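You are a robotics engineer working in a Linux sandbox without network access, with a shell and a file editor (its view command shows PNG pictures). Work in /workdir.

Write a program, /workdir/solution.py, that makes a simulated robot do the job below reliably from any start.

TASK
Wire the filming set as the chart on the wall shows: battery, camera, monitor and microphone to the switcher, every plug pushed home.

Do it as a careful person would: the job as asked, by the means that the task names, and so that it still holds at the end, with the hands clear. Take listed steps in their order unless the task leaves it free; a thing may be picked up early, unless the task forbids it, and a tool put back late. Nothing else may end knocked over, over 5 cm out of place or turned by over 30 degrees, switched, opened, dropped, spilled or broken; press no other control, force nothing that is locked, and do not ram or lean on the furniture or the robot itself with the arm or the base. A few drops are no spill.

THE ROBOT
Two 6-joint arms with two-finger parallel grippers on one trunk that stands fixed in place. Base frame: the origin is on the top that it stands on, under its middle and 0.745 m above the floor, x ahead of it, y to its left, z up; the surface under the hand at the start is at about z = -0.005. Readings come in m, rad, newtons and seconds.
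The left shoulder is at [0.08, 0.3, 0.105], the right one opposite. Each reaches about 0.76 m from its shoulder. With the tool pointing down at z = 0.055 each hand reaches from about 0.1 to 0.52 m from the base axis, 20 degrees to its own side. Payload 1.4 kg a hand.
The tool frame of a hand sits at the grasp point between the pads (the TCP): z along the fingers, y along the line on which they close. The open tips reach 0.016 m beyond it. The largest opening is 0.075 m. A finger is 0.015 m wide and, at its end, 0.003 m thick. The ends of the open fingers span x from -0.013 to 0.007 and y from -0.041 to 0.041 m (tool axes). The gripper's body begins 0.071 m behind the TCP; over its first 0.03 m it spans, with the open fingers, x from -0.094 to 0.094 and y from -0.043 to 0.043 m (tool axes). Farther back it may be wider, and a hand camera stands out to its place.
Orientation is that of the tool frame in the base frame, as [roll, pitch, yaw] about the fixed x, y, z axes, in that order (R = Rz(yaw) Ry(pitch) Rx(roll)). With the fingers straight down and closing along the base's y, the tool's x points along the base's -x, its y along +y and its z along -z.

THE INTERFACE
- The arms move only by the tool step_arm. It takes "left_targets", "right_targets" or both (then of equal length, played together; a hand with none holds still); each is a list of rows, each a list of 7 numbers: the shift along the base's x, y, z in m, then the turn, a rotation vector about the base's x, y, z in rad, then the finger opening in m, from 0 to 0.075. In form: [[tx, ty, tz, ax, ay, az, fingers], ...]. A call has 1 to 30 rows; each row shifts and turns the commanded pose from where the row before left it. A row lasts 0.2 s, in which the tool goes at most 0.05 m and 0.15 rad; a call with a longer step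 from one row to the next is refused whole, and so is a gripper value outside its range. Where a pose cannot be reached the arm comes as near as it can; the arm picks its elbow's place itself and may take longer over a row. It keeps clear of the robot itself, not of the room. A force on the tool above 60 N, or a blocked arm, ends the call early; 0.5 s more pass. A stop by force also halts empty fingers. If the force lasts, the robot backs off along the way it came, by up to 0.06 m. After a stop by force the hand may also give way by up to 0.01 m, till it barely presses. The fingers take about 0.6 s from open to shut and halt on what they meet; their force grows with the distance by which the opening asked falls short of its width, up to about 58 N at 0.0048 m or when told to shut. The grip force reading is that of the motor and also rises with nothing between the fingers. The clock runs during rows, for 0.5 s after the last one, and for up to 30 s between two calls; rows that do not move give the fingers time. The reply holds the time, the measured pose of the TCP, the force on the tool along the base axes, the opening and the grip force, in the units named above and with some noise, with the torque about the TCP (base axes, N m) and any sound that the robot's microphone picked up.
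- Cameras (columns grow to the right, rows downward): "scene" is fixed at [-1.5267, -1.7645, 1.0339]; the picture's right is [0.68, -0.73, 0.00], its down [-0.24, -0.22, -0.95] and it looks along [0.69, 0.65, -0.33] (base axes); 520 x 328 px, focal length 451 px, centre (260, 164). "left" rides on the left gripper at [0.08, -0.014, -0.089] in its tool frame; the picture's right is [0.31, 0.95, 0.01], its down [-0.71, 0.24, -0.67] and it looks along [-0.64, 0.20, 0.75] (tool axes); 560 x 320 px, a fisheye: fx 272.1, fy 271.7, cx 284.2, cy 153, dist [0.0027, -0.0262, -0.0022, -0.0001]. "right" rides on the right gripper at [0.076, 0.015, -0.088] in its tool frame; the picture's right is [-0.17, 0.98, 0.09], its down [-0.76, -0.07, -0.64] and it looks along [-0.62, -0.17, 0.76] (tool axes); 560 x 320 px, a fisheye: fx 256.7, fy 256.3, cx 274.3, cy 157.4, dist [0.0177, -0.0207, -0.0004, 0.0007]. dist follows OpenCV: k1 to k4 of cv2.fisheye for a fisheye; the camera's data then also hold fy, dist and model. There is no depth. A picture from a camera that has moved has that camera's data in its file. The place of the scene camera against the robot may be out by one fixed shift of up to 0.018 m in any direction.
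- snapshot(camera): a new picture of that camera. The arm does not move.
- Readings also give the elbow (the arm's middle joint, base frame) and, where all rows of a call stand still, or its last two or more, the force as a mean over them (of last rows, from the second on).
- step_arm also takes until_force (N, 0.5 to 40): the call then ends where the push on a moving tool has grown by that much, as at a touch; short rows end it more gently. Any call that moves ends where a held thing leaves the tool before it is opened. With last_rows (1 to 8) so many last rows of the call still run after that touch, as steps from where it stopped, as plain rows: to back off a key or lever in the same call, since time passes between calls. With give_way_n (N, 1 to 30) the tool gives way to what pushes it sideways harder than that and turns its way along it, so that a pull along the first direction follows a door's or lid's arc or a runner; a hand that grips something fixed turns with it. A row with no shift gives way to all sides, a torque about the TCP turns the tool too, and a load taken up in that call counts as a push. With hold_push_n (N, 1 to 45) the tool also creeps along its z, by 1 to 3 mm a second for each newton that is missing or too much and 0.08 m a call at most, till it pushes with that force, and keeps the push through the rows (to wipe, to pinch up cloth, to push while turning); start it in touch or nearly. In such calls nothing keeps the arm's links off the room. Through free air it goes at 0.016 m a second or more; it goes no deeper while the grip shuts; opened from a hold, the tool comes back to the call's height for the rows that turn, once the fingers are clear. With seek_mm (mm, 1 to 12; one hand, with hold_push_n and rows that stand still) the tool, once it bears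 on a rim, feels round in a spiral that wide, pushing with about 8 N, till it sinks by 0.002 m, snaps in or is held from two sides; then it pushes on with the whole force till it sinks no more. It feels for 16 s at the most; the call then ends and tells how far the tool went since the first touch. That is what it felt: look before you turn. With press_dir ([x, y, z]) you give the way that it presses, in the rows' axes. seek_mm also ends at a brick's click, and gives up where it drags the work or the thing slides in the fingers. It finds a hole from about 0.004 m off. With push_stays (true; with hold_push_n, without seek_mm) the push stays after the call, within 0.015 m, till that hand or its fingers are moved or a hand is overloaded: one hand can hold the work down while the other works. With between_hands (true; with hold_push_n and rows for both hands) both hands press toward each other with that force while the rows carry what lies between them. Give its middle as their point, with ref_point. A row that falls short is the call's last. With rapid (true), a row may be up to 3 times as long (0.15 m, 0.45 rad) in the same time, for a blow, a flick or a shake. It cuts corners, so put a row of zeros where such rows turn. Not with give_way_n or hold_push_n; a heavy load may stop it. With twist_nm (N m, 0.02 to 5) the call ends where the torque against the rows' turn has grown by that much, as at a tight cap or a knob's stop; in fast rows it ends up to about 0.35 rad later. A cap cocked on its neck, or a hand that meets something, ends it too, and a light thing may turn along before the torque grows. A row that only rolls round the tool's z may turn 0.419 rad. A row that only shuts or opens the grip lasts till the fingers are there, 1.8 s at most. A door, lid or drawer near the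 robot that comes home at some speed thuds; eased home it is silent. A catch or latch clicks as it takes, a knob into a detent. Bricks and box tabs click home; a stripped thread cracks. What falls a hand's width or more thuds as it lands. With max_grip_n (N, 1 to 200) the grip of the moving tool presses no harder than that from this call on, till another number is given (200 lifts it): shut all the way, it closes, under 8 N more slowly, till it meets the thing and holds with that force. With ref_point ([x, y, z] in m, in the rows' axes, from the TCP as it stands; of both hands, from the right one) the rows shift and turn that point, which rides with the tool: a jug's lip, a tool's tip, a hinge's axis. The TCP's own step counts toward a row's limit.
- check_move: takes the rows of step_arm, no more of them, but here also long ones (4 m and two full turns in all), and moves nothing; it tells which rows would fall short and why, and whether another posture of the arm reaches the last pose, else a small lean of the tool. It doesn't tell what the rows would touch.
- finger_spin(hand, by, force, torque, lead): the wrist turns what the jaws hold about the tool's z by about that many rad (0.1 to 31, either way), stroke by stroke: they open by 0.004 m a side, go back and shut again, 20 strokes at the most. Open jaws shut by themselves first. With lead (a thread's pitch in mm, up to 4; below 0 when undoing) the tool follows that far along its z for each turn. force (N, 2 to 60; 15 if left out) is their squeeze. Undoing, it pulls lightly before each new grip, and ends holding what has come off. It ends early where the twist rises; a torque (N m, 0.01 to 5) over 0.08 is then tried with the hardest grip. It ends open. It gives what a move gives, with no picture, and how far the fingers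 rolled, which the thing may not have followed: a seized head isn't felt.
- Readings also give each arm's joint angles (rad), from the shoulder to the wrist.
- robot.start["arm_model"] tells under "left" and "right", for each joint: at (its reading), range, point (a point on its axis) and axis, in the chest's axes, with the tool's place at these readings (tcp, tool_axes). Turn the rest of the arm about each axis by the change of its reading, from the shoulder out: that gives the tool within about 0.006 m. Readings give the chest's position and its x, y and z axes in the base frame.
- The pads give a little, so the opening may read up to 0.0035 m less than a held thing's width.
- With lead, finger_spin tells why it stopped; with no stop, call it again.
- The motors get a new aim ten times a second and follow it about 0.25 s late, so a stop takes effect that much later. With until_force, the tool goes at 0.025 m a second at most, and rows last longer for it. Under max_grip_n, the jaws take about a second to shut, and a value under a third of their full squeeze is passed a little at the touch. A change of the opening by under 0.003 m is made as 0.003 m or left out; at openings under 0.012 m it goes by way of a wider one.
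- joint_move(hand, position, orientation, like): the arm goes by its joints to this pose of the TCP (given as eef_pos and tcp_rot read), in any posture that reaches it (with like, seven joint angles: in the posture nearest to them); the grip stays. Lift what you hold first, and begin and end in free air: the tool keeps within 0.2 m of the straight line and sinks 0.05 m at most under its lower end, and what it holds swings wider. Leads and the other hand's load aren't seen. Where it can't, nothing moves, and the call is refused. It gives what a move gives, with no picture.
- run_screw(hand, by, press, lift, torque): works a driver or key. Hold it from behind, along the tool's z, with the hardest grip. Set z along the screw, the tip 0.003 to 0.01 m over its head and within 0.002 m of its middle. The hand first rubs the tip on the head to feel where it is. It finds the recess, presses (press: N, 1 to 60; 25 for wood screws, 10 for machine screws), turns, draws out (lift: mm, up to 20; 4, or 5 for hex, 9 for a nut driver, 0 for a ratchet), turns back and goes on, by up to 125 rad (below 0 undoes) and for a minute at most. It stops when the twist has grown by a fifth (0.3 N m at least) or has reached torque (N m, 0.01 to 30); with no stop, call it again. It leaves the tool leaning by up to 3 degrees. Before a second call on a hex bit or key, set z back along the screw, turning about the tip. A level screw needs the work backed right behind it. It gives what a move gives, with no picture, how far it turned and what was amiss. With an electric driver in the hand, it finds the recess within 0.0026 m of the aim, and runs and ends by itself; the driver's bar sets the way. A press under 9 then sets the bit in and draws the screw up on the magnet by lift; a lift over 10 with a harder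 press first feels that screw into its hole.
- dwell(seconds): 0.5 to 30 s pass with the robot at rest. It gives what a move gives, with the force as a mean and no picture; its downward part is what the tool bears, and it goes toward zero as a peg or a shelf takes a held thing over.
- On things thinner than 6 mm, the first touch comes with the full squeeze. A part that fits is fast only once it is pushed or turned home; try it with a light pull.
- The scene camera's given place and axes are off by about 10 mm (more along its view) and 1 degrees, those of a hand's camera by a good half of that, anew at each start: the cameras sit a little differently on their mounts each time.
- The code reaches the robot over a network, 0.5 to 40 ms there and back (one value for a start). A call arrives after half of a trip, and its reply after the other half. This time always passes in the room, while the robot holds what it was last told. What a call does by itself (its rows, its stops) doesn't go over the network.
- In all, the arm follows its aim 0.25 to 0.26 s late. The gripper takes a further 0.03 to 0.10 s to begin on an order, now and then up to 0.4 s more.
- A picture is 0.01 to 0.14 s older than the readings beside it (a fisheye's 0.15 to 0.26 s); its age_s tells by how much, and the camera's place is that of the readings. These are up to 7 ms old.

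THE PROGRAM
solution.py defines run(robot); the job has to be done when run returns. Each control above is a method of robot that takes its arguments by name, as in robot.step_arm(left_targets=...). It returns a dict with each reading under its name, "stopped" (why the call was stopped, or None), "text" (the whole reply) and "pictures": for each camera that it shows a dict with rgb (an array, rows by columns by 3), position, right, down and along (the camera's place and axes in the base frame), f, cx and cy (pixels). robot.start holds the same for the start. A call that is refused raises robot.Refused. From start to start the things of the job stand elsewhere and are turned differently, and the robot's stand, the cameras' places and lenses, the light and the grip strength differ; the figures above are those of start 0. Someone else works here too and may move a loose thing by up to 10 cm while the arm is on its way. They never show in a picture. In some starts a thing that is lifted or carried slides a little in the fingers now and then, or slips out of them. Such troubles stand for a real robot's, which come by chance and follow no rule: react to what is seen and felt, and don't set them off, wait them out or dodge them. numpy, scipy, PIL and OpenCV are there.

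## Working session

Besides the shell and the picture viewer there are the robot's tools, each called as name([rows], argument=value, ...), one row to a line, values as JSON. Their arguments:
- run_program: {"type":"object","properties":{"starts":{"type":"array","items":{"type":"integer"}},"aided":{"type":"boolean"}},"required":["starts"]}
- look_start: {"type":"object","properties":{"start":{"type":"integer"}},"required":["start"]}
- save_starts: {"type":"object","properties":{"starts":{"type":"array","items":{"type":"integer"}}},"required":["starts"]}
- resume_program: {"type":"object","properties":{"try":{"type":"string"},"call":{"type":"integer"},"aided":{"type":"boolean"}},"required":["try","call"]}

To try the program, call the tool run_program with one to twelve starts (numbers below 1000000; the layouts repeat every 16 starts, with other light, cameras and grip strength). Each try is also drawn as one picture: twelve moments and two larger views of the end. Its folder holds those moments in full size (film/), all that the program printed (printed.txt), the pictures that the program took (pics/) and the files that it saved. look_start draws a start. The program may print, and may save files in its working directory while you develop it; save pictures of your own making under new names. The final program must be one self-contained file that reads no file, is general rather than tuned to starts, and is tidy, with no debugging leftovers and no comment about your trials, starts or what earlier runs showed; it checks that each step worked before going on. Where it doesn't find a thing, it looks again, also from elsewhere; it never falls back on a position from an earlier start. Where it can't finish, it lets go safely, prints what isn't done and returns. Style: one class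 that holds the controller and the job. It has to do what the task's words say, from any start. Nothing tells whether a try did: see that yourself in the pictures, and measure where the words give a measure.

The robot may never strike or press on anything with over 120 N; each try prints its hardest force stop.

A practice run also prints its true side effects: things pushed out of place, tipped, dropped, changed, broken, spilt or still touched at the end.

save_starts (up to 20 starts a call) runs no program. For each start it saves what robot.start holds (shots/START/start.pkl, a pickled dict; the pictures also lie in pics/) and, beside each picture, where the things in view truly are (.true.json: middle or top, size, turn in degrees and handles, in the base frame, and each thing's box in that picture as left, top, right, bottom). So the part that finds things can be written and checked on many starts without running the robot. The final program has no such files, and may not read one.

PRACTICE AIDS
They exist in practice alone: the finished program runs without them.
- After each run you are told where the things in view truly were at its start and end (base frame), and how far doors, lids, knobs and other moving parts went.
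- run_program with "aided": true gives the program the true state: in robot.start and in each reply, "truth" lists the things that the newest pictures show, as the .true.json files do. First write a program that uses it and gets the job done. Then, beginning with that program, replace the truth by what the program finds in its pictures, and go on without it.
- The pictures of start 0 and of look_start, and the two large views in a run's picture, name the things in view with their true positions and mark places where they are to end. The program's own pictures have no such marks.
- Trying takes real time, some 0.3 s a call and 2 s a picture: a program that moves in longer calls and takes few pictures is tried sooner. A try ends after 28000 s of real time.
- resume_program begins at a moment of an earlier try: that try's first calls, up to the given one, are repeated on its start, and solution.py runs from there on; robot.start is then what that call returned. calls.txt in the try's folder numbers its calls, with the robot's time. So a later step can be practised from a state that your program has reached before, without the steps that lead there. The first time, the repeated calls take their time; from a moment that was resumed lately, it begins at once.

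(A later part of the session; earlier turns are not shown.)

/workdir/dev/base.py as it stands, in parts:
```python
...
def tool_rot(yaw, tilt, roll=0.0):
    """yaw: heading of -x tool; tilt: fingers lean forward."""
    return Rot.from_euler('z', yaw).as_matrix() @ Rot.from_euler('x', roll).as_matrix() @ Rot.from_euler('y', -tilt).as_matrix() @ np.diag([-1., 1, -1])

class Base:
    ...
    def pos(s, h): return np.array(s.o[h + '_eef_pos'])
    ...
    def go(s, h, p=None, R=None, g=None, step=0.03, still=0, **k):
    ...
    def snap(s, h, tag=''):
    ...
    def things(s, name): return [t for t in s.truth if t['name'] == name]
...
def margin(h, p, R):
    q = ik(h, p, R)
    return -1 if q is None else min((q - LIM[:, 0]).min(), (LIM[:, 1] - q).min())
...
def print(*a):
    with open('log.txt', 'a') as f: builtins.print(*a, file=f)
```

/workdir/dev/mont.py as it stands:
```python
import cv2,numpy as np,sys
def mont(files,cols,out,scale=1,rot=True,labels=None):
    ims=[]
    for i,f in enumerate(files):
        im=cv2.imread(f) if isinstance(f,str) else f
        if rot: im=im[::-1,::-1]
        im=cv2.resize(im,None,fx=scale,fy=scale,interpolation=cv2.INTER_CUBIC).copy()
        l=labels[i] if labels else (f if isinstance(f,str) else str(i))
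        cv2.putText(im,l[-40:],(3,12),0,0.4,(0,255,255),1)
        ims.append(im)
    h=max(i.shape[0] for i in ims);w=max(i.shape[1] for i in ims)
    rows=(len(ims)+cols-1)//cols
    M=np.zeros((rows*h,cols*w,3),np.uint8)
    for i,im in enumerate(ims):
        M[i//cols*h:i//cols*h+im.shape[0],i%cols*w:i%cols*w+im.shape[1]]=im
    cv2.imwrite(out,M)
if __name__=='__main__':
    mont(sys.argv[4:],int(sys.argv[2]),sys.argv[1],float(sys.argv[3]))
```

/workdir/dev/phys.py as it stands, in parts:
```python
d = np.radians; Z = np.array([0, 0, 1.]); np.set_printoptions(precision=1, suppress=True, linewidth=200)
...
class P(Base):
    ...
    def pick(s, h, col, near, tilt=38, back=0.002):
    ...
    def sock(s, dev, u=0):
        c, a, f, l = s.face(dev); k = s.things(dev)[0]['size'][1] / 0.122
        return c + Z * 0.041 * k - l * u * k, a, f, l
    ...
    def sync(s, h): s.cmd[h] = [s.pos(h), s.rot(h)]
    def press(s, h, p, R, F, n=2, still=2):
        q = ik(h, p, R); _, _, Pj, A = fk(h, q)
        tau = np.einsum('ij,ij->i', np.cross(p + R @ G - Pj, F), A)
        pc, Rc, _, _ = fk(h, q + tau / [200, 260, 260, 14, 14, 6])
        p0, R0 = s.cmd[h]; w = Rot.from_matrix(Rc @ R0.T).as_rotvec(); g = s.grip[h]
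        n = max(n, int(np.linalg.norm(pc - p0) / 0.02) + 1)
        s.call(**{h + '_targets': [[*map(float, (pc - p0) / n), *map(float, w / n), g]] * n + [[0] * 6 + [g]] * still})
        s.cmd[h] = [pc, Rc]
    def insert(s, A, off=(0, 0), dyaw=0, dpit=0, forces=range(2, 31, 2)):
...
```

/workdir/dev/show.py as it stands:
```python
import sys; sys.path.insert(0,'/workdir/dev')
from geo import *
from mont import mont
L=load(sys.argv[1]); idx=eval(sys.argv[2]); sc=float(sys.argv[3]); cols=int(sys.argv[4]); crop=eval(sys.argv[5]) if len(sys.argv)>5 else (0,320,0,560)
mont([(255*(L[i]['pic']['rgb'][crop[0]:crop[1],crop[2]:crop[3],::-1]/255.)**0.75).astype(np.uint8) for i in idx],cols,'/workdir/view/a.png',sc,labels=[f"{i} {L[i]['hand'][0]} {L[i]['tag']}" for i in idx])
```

View /workdir/view/lay0.png

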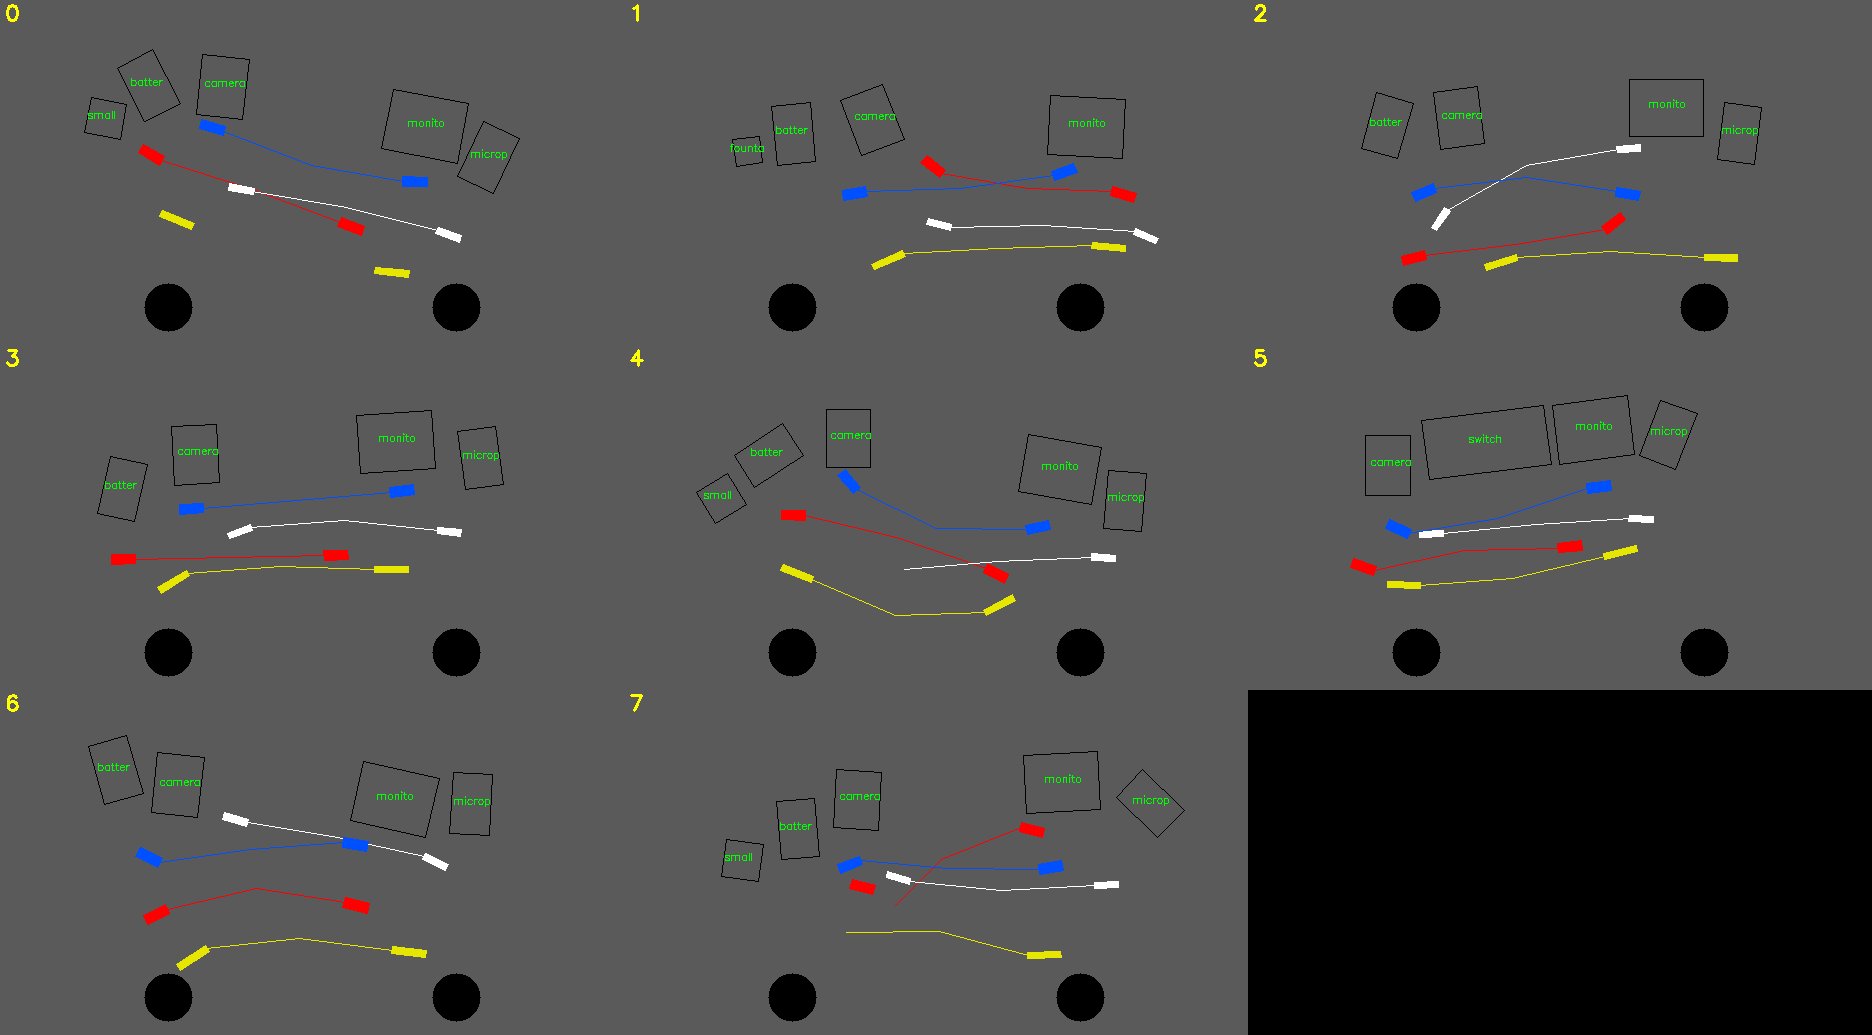

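View /workdir/view/lay1.png

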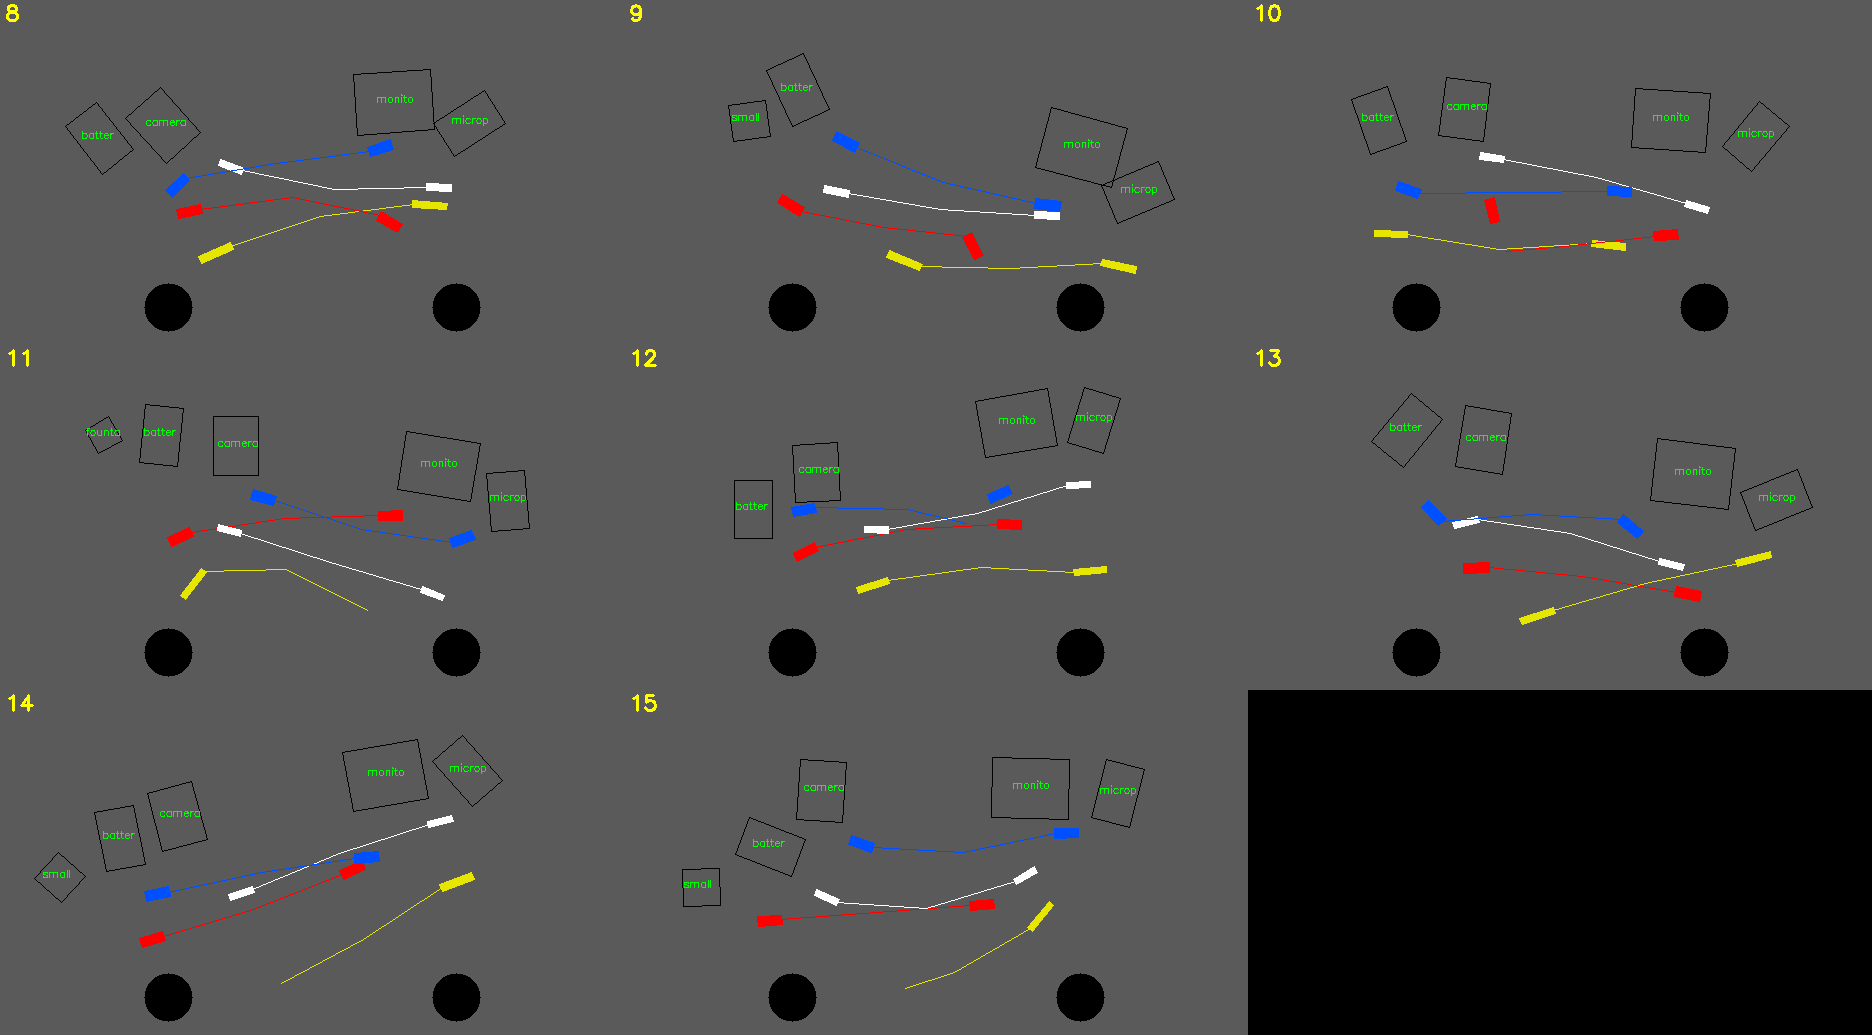

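```bash
cd /workdir; cat dev/e3.py | head -40; python3 dev/show.py 004_start6 "list(range(0,24,2))" 0.9 3; cat runs/012_start6/log.txt | cut -c1-200 | head -70
```

```text
def run(robot):
    b = P(robot); h = 'left'
    b.go(h, [0.27, 0.27, 0.14], tool_rot(0, d(10))); b.snap(h)
    b.go('right', [0.33, 0.12, 0.06], tool_rot(d(60), d(30)))
    b.pick(h, 'blue', [0.35, 0.34, 0])
    b.align(h, 'blue', 'camera', off=(-0.03, 0, 0)); b.snap(h, 'far'); b.snap('right', 'far'); b.line(h, 'blue', 'camera')
    b.align(h, 'blue', 'camera', off=(-0.006, 0, 0)); b.snap(h, 'near'); b.snap('right', 'near'); b.line(h, 'blue', 'camera')
    f = b.sock('camera')[2]
    for i in range(16):
        b.nudge(h, f * 0.002); b.line(h, 'blue', 'camera', tag=i)
    b.snap(h, 'in'); b.snap('right', 'in'); b.line(h, 'blue', 'camera')
STOP stopped in row 25 (left hand): the force on the tool changed by as much as was asked; the commanded pose now lies on the row's line, as far along as the tool got
camera 50 -4.8769114883406495 49.61814505832929
STOP stopped in row 22 (left hand): the force on the tool changed by as much as was asked; the commanded pose now lies on the row's line, as far along as the tool got
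camera 43 -11.750787642048078 42.570764178220166
STOP stopped in row 18 (left hand): the force on the tool changed by as much as was asked; the commanded pose now lies on the row's line, as far along as the tool got
camera 37 -24.407842544486172 35.9817495342157
STOP stopped in row 13 (left hand): the force on the tool changed by as much as was asked; the commanded pose now lies on the row's line, as far along as the tool got
camera 30 -37.92731814016391 29.507326449237397
STOP stopped in row 24 (left hand): the force on the tool changed by as much as was asked; the commanded pose now lies on the row's line, as far along as the tool got
battery 50 -6.315877207320463 49.50355349930312
STOP stopped in row 24 (left hand): the force on the tool changed by as much as was asked; the commanded pose now lies on the row's line, as far along as the tool got
battery 43 -6.698542102410866 42.68535573724633
STOP stopped in row 21 (left hand): the force on the tool changed by as much as was asked; the commanded pose now lies on the row's line, as far along as the tool got
battery 37 -14.001065770934995 36.78389044739885
STOP stopped in row 16 (left hand): the force on the tool changed by as much as was asked; the commanded pose now lies on the row's line, as far along as the tool got
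battery 30 -23.361238438952405 30.080284244368222
STOP stopped in row 23 (right hand): the force on the tool changed by as much as was asked; the commanded pose now lies on the row's line, as far along as the tool got
monitor 50 -11.390688800945963 49.61814505832929
STOP stopped in row 23 (right hand): the force on the tool changed by as much as was asked; the commanded pose now lies on the row's line, as far along as the tool got
monitor 43 -11.677638382985391 42.79994729627249
STOP stopped in row 22 (right hand): the force on the tool changed by as much as was asked; the commanded pose now lies on the row's line, as far along as the tool got
monitor 37 -12.048609310867171 36.72659466788577
STOP stopped in row 21 (right hand): the force on the tool changed by as much as was asked; the commanded pose now lies on the row's line, as far along as the tool got
monitor 30 -15.22668968067533 29.392734890211234
STOP stopped in row 24 (right hand): the force on the tool changed by as much as was asked; the commanded pose now lies on the row's line, as far along as the tool got
microphone 50 -7.033268720703691 49.50355349930312
STOP stopped in row 23 (right hand): the force on the tool changed by as much as was asked; the commanded pose now lies on the row's line, as far along as the tool got
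microphone 43 -7.393055475994817 42.79994729627249
STOP stopped in row 24 (right hand): the force on the tool changed by as much as was asked; the commanded pose now lies on the row's line, as far along as the tool got
microphone 37 -10.510805975925276 36.26822843178111
STOP stopped in row 23 (right hand): the force on the tool changed by as much as was asked; the commanded pose now lies on the row's line, as far along as the tool got
microphone 30 -13.286047958338395 29.507326449237397
STOP stopped in row 9 (right hand): the force on the tool changed by as much as was asked; the commanded pose now lies on the row's line, as far along as the tool got
{'name': 'white plug', 'centre': [0.304, -0.119, 0.0], 'size': [0.014, 0.014, 0.052], 'yaw': -140.0, 'tilt': 90, 'foot_top_z': [-0.008, 0.008]}
{'name': 'white plug', 'centre': [0.257, -0.168, -0.001], 'size': [0.014, 0.014, 0.052], 'yaw': 156.0, 'tilt': 90, 'foot_top_z': [-0.008, 0.006]}
UNREACH right [ 0.3 -0.2  0.1] [ 0.7  0.3  1.7  1.7 -0.3  2.8]
UNREACH right [ 0.3 -0.2  0. ] [ 0.7  0.4  1.8  1.5 -0.3  2.8]
UNREACH right [ 0.3 -0.2 -0. ] [ 0.7  0.5  1.9  1.4 -0.3  2.8]
touch t 145.4 pos [ 247.7 -101.7   49.6] err mm [-14.8  53.9  54.5] deg [ -0.7 -30.  -73.8] F [-1.0, 0.1, -0.4] open 0.0403 0.0 wall 1.99
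UNREACH right [ 0.2 -0.1  0.1] [ 0.9  0.5  1.6  1.7 -0.2  2.9]
up t 146.1 pos [ 247.  -100.7   49.6] err mm [-0.7  1.  -1.5] deg [ -0.6 -30.  -73.6] F [-0.3, -0.9, -0.6] open 0.0403 0.0 wall 0.49
UNREACH right [ 0.2 -0.1  0.1] [ 0.9  0.5  1.6  1.7 -0.2  2.9]
shut t 147.5 pos [ 246.9 -100.4   49. ] err mm [-0.8  1.3 -2.1] deg [ -0.7 -30.  -73.5] F [-0.1, -1.2, 0.4] open 0.0 38.2 wall 0.85
{'name': 'white plug', 'centre': [0.257, -0.168, -0.001], 'size': [0.014, 0.014, 0.052], 'yaw': 156.0, 'tilt': 90, 'foot_top_z': [-0.008, 0.006]}
UNREACH right [ 0.2 -0.1  0.1] [ 0.9  0.4  1.5  1.9 -0.2  2.9]
lift t 148.2 pos [ 246.9 -100.1   49.5] err mm [  0.    0.3 -49.5] deg [ -0.7 -30.  -73.5] F [0.0, -0.5, -0.5] open 0.0 38.0 wall 0.53
{'name': 'white plug', 'centre': [0.257, -0.168, -0.001], 'size': [0.014, 0.014, 0.052], 'yaw': 156.0, 'tilt': 90, 'foot_top_z': [-0.008, 0.006]}
UNREACH left [0.4 0.2 0.1] [-0.4  0.7  1.1  1.6  0.6 -2.1]
UNREACH left [0.4 0.2 0. ] [-0.4  0.7  1.3  1.4  0.6 -2.1]
UNREACH left [ 0.4  0.2 -0. ] [-0.4  0.8  1.4  1.4  0.6 -2.1]
STOP stopped in row 2 (left hand): the force on the tool changed by as much as was asked; the commanded pose now lies on the row's line, as far along as the tool got
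STOP stopped in row 2 (left hand): the force on the tool changed by as much as was asked; the commanded pose now lies on the row's line, as far along as the tool got
touch t 167.4 pos [409.4 209.7  51.3] err mm [-27.6  11.5  56.5] deg [ 1.3  6.6 -4. ] F [1.4, -0.9, 0.1] open 0.04 0.0 wall 0.91
UNREACH left [0.4 0.2 0.1] [-0.4  0.6  1.4  1.5  0.6 -2.1]
up t 168.4 pos [411.3 210.2  52.2] err mm [ 1.9  0.5 -0.6] deg [ 0.5  3.7 -2.6] F [0.7, -0.9, -0.1] open 0.04 0.2 wall 0.62
UNREACH left [0.4 0.2 0.1] [-0.4  0.6  1.4  1.5  0.6 -2.1]
shut t 169.9 pos [411.8 210.7  52.7] err mm [ 2.4  1.  -0.1] deg [ 0.5  3.4 -2.2] F [1.0, -0.5, 0.5] open 0.0 40.3 wall 1.04
{'name': 'white plug', 'centre': [0.437, 0.212, -0.001], 'size': [0.014, 0.014, 0.052], 'yaw': 0.0, 'tilt': 90, 'foot_top_z': [-0.009, 0.007]}
UNREACH left [0.4 0.2 0.1] [-0.4  0.6  1.3  1.7  0.6 -2.1]
lift t 170.7 pos [411.8 211.6  62.8] err mm [  0.    0.9 -39.9] deg [ 0.1  2.6 -2.2] F [1.3, -0.4, -0.1] open 0.0 40.6 wall 0.73
{'name': 'white plug', 'centre': [0.437, 0.212, -0.001], 'size': [0.014, 0.014, 0.052], 'yaw': 0.0, 'tilt': 90, 'foot_top_z': [-0.009, 0.007]}
UNREACH left [0.5 0.5 0.1] None
UNREACH left [0.7 0.4 0.1] None
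UNREACH left [0.7 0.4 0.1] None
UNREACH left [0.7 0.4 0.1] None
('left', 'white', 'battery', 0) tip [ -23.9 -204.2  -35.7] ang [98.  0.] dev [489.1 436.8] F [-13.1   4.5   6.1] {'left hand out of reach, approached as far as the arm can': 'row 1 (row 1: joint 4 at 
 tip [  -9.6 -213.9  -35.7] ang [102.   0.] dev [490.9 445.2] F [-28.1  -3.5  13.5] 
2 tip [  15.9 -225.7  -34.7] ang [108.   0.] dev [491.6 457.6] F [-32.2  -2.9  18.8] 
2 tip [  24.5 -229.2  -34.7] ang [110.   0.] dev [492.3 461.7] F [-31.3  -1.6  20.7] {'left hand out of reach, approached as far as the arm can': 'row 2 (row 2: joint 4 at its end (1 is at the sh
```

View /workdir/view/a.png

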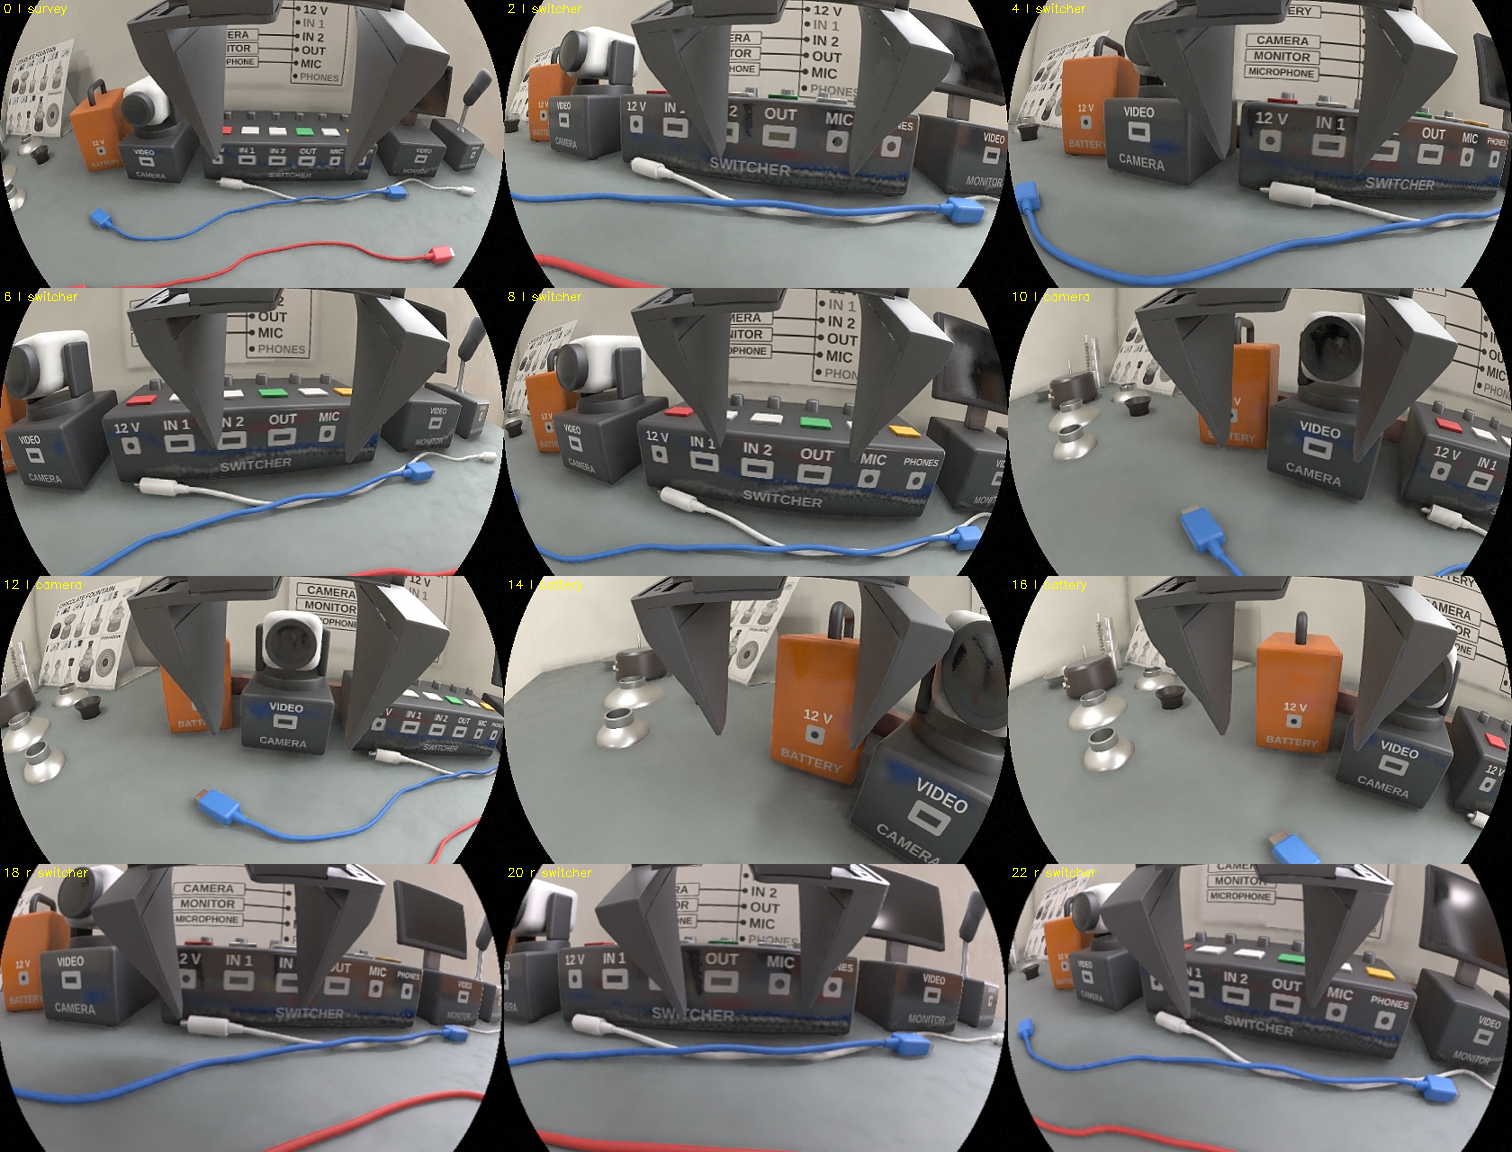

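```bash
cd /workdir; cat > dev/e10.py <<'E'
def run(robot):
    b = P(robot)
    home = lambda h: b.go(h, [0.22, 0.3 if h == 'left' else -0.3, 0.14], tool_rot(d(-20 if h == 'left' else 20), d(20)))
    for h in ('left', 'right'): home(h); b.snap(h)
    print([t for t in b.truth if 'plug' not in t['name'] and 'lead' not in t['name']])
    for col, u in (('white', -0.105), ('yellow', 0.063)):
        opts = [(margin(h, t['centre'], tool_rot(d(t['yaw'] + 90), d(38))), h, t['centre']) for h in ('left', 'right') for t in b.things(col + ' plug')]
        m, h, c = max(opts); print(col, opts)
        if m < 0.05: continue
        b.go(h, b.pos(h) * [1, 0.4, 1]); b.pick(h, col, c)
        if b.o[h + '_opening'] > 0.009:
            S, a, f, l = b.sock('switcher', u); b.go(h, S - f * 0.1 + Z * 0.02, tool_rot(a, d(38)))
            b.insert((h, col, 'switcher', u)); b.go(h, b.pos(h) - f * 0.05 + Z * 0.05)
        b.go(h, g=0.04); home(h)
    for dev, h in (('battery', 'left'), ('camera', 'left'), ('monitor', 'right'), ('microphone', 'right')):
        S, a, f, l = b.sock(dev); R = tool_rot(a, d(50)); p0 = S - R @ G - f * 0.015
        if margin(h, p0, R) < 0: continue
        b.go(h, p0 - f * 0.05, R, g=0.02); b.go(h, p0, R); b.sync(h); F = 1; x0 = 0
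        for i in range(30):
            x = f @ (b.pos(h) - p0)
            if margin(h, p0 + f * (x + 0.06), R) < 0: break
            b.press(h, p0 + f * (x + 0.0005), R, f * F, still=2); S2, a2, _, _ = b.sock(dev); mv = f @ (S2 - S)
            print(dev, F, 'moved %.0f turn %.0f' % (mv * 1e3, np.degrees(a2 - a)), np.array([f, l, Z]) @ b.o[h + '_wrist_force'])
            if mv - x0 < 0.004: F += 1.5
            x0 = mv
            if F > 20: break
        b.sync(h); b.press(h, b.pos(h), R, f * 0); b.go(h, p0 - f * 0.05, R); home(h)
E
python3 - <<'E'
import re
s=open('/workdir/dev/e10.py').read().replace("b.sync(h); b.press(h, b.pos(h), R, f * 0)","b.press(h, b.pos(h), R, f * 0)")
open('/workdir/dev/e10.py','w').write(s)
E
cat dev/base.py dev/phys.py dev/e10.py > solution.py
```

```text
(no output)
```

run_program(starts=[3,2,12], aided=true)

```text
start 3: the program ran to its end; ended at 170 s after 135 calls; force stops 0; side effects: none; picture: runs/013_start3/film.png
truly, at the start (base frame, m): yellow lead middle [0.238, 0.065, -0.006]; yellow plug middle [0.207, 0.288, -0.002], turned 32.0 degrees; yellow plug middle [0.232, -0.166, -0.002], turned 180.0 degrees; red lead middle [0.258, 0.171, -0.006]; red plug middle [0.254, 0.392, -0.002], turned 1.0 degrees; red plug middle [0.262, -0.05, -0.002], turned -179.0 degrees; white lead middle [0.334, -0.067, -0.006]; white plug middle [0.311, 0.15, -0.002], turned 21.0 degrees; white plug middle [0.311, -0.286, -0.002], turned 174.0 degrees; blue lead middle [0.377, 0.032, -0.006]; blue plug middle [0.359, 0.251, -0.002], turned 3.0 degrees; blue plug middle [0.396, -0.188, -0.002], turned -173.0 degrees; camera middle [0.471, 0.242, 0.065], turned -87.0 degrees; monitor middle [0.498, -0.175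, 0.089], turned -86.0 degrees; microphone middle [0.464, -0.351, 0.097], turned -82.0 degrees; battery middle [0.4, 0.395, 0.066], turned -103.0 degrees
truly, at the end (base frame, m): yellow lead middle [0.236, 0.109, 0.0]; yellow plug middle [0.207, 0.33, -0.002], turned 11.0 degrees; yellow plug middle [0.366, -0.031, 0.031], turned -81.0 degrees; red lead middle [0.258, 0.171, -0.006]; red plug middle [0.254, 0.392, -0.002], turned 1.0 degrees; red plug middle [0.262, -0.05, -0.002], turned -179.0 degrees; white lead middle [0.334, -0.067, -0.006]; white plug middle [0.311, 0.15, -0.002], turned 21.0 degrees; white plug middle [0.311, -0.286, -0.002], turned 174.0 degrees; blue lead middle [0.377, 0.032, -0.006]; blue plug middle [0.359, 0.251, -0.002], turned 3.0 degrees; blue plug middle [0.396, -0.188, -0.002], turned -173.0 degrees; battery middle [0.456, 0.382, 0.066], turned -100.0 degrees; camera middle [0.472, 0.241, 0.065], turned -86.0 degrees; microphone middle [0.514, -0.343, 0.097], turned -83.0 degrees; fountain crown middle [0.422, 0.511, 0.005], turned -96.0 degrees

start 2: the program ran to its end; ended at 180 s after 142 calls; force stops 0; side effects: gear mic tipped; picture: runs/013_start2/film.png
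truly, at the start (base frame, m): yellow lead middle [0.177, -0.106, 0.001]; yellow plug middle [0.153, 0.122, 0.005], turned 17.0 degrees; yellow plug middle [0.163, -0.335, 0.005], turned 179.0 degrees; red lead middle [0.19, 0.092, 0.002]; red plug middle [0.162, 0.304, 0.004], turned 14.0 degrees; red plug middle [0.235, -0.112, 0.005], turned -142.0 degrees; white lead middle [0.355, 0.07, 0.002]; white plug middle [0.243, 0.248, 0.005], turned 56.0 degrees; white plug middle [0.39, -0.143, 0.005], turned -176.0 degrees; blue lead middle [0.331, 0.07, 0.001]; blue plug middle [0.299, 0.283, 0.004], turned 23.0 degrees; blue plug middle [0.296, -0.141, 0.004], turned 171.0 degrees; battery middle [0.438, 0.36, 0.071], turned -106.0 degrees; monitor middle [0.475, -0.222, 0.094], turned -90.0 degrees; camera middle [0.454, 0.21, 0.07], turned -83.0 degrees; microphone middle [0.422, -0.374, 0.102], turned -97.0 degrees
truly, at the end (base frame, m): yellow lead middle [0.239, -0.186, 0.011]; yellow plug middle [0.402, -0.059, 0.039], turned -88.0 degrees; yellow plug middle [0.157, -0.395, 0.005], turned 173.0 degrees; red lead middle [0.191, 0.092, 0.001]; red plug middle [0.235, -0.113, 0.004], turned -143.0 degrees; white lead middle [0.355, 0.07, 0.002]; white plug middle [0.243, 0.248, 0.005], turned 56.0 degrees; white plug middle [0.39, -0.143, 0.005], turned -176.0 degrees; blue lead middle [0.331, 0.07, 0.001]; blue plug middle [0.299, 0.283, 0.004], turned 23.0 degrees; blue plug middle [0.296, -0.141, 0.004], turned 171.0 degrees; microphone middle [0.348, -0.455, 0.038], turned 42.0 degrees; small fountain tier middle [0.318, 0.437, 0.013], turned -57.0 degrees; monitor middle [0.481, -0.222, 0.094], turned -90.0 degrees; battery middle [0.472, 0.343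, 0.071], turned -103.0 degrees; camera middle [0.48, 0.216, 0.07], turned -90.0 degrees

start 12: the program ran to its end; ended at 189 s after 148 calls; force stops 0; side effects: none; picture: runs/013_start12/film.png
truly, at the start (base frame, m): yellow lead middle [0.236, -0.094, -0.002]; yellow plug middle [0.199, 0.131, 0.002], turned 18.0 degrees; yellow plug middle [0.229, -0.321, 0.002], turned -175.0 degrees; red lead middle [0.315, 0.061, 0.001]; red plug middle [0.268, 0.271, 0.001], turned 28.0 degrees; red plug middle [0.326, -0.153, 0.003], turned 178.0 degrees; white lead middle [0.348, -0.087, 0.001]; white plug middle [0.315, 0.124, 0.003], turned -1.0 degrees; white plug middle [0.408, -0.297, 0.002], turned -178.0 degrees; blue lead middle [0.357, 0.06, -0.002]; blue plug middle [0.357, 0.275, 0.001], turned 10.0 degrees; blue plug middle [0.389, -0.133, 0.001], turned -156.0 degrees; battery middle [0.357, 0.38, 0.068], turned -90.0 degrees; camera middle [0.434, 0.249, 0.067], turned -87.0 degrees; microphone middle [0.542, -0.329, 0.099], turned -107.0 degrees; monitor middle [0.537, -0.168, 0.091], turned -80.0 degrees
truly, at the end (base frame, m): yellow lead middle [0.289, -0.16, 0.007]; yellow plug middle [0.446, -0.023, 0.036], turned -81.0 degrees; yellow plug middle [0.235, -0.371, 0.002], turned -164.0 degrees; red lead middle [0.316, 0.063, 0.0]; red plug middle [0.268, 0.271, 0.001], turned 29.0 degrees; red plug middle [0.325, -0.149, 0.002], turned 180.0 degrees; white lead middle [0.336, -0.023, 0.006]; white plug middle [0.413, 0.136, 0.036], turned -79.0 degrees; white plug middle [0.381, -0.229, 0.002], turned -169.0 degrees; blue lead middle [0.358, 0.06, -0.002]; blue plug middle [0.357, 0.276, 0.001], turned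 9.0 degrees; blue plug middle [0.389, -0.135, 0.001], turned -159.0 degrees; battery middle [0.353, 0.366, 0.068], turned -94.0 degrees; camera middle [0.434, 0.249, 0.067], turned -87.0 degrees; small fountain tier middle [0.305, 0.483, 0.01], turned -139.0 degrees; switcher middle [0.504, 0.048, 0.034], turned -81.0 degrees
```

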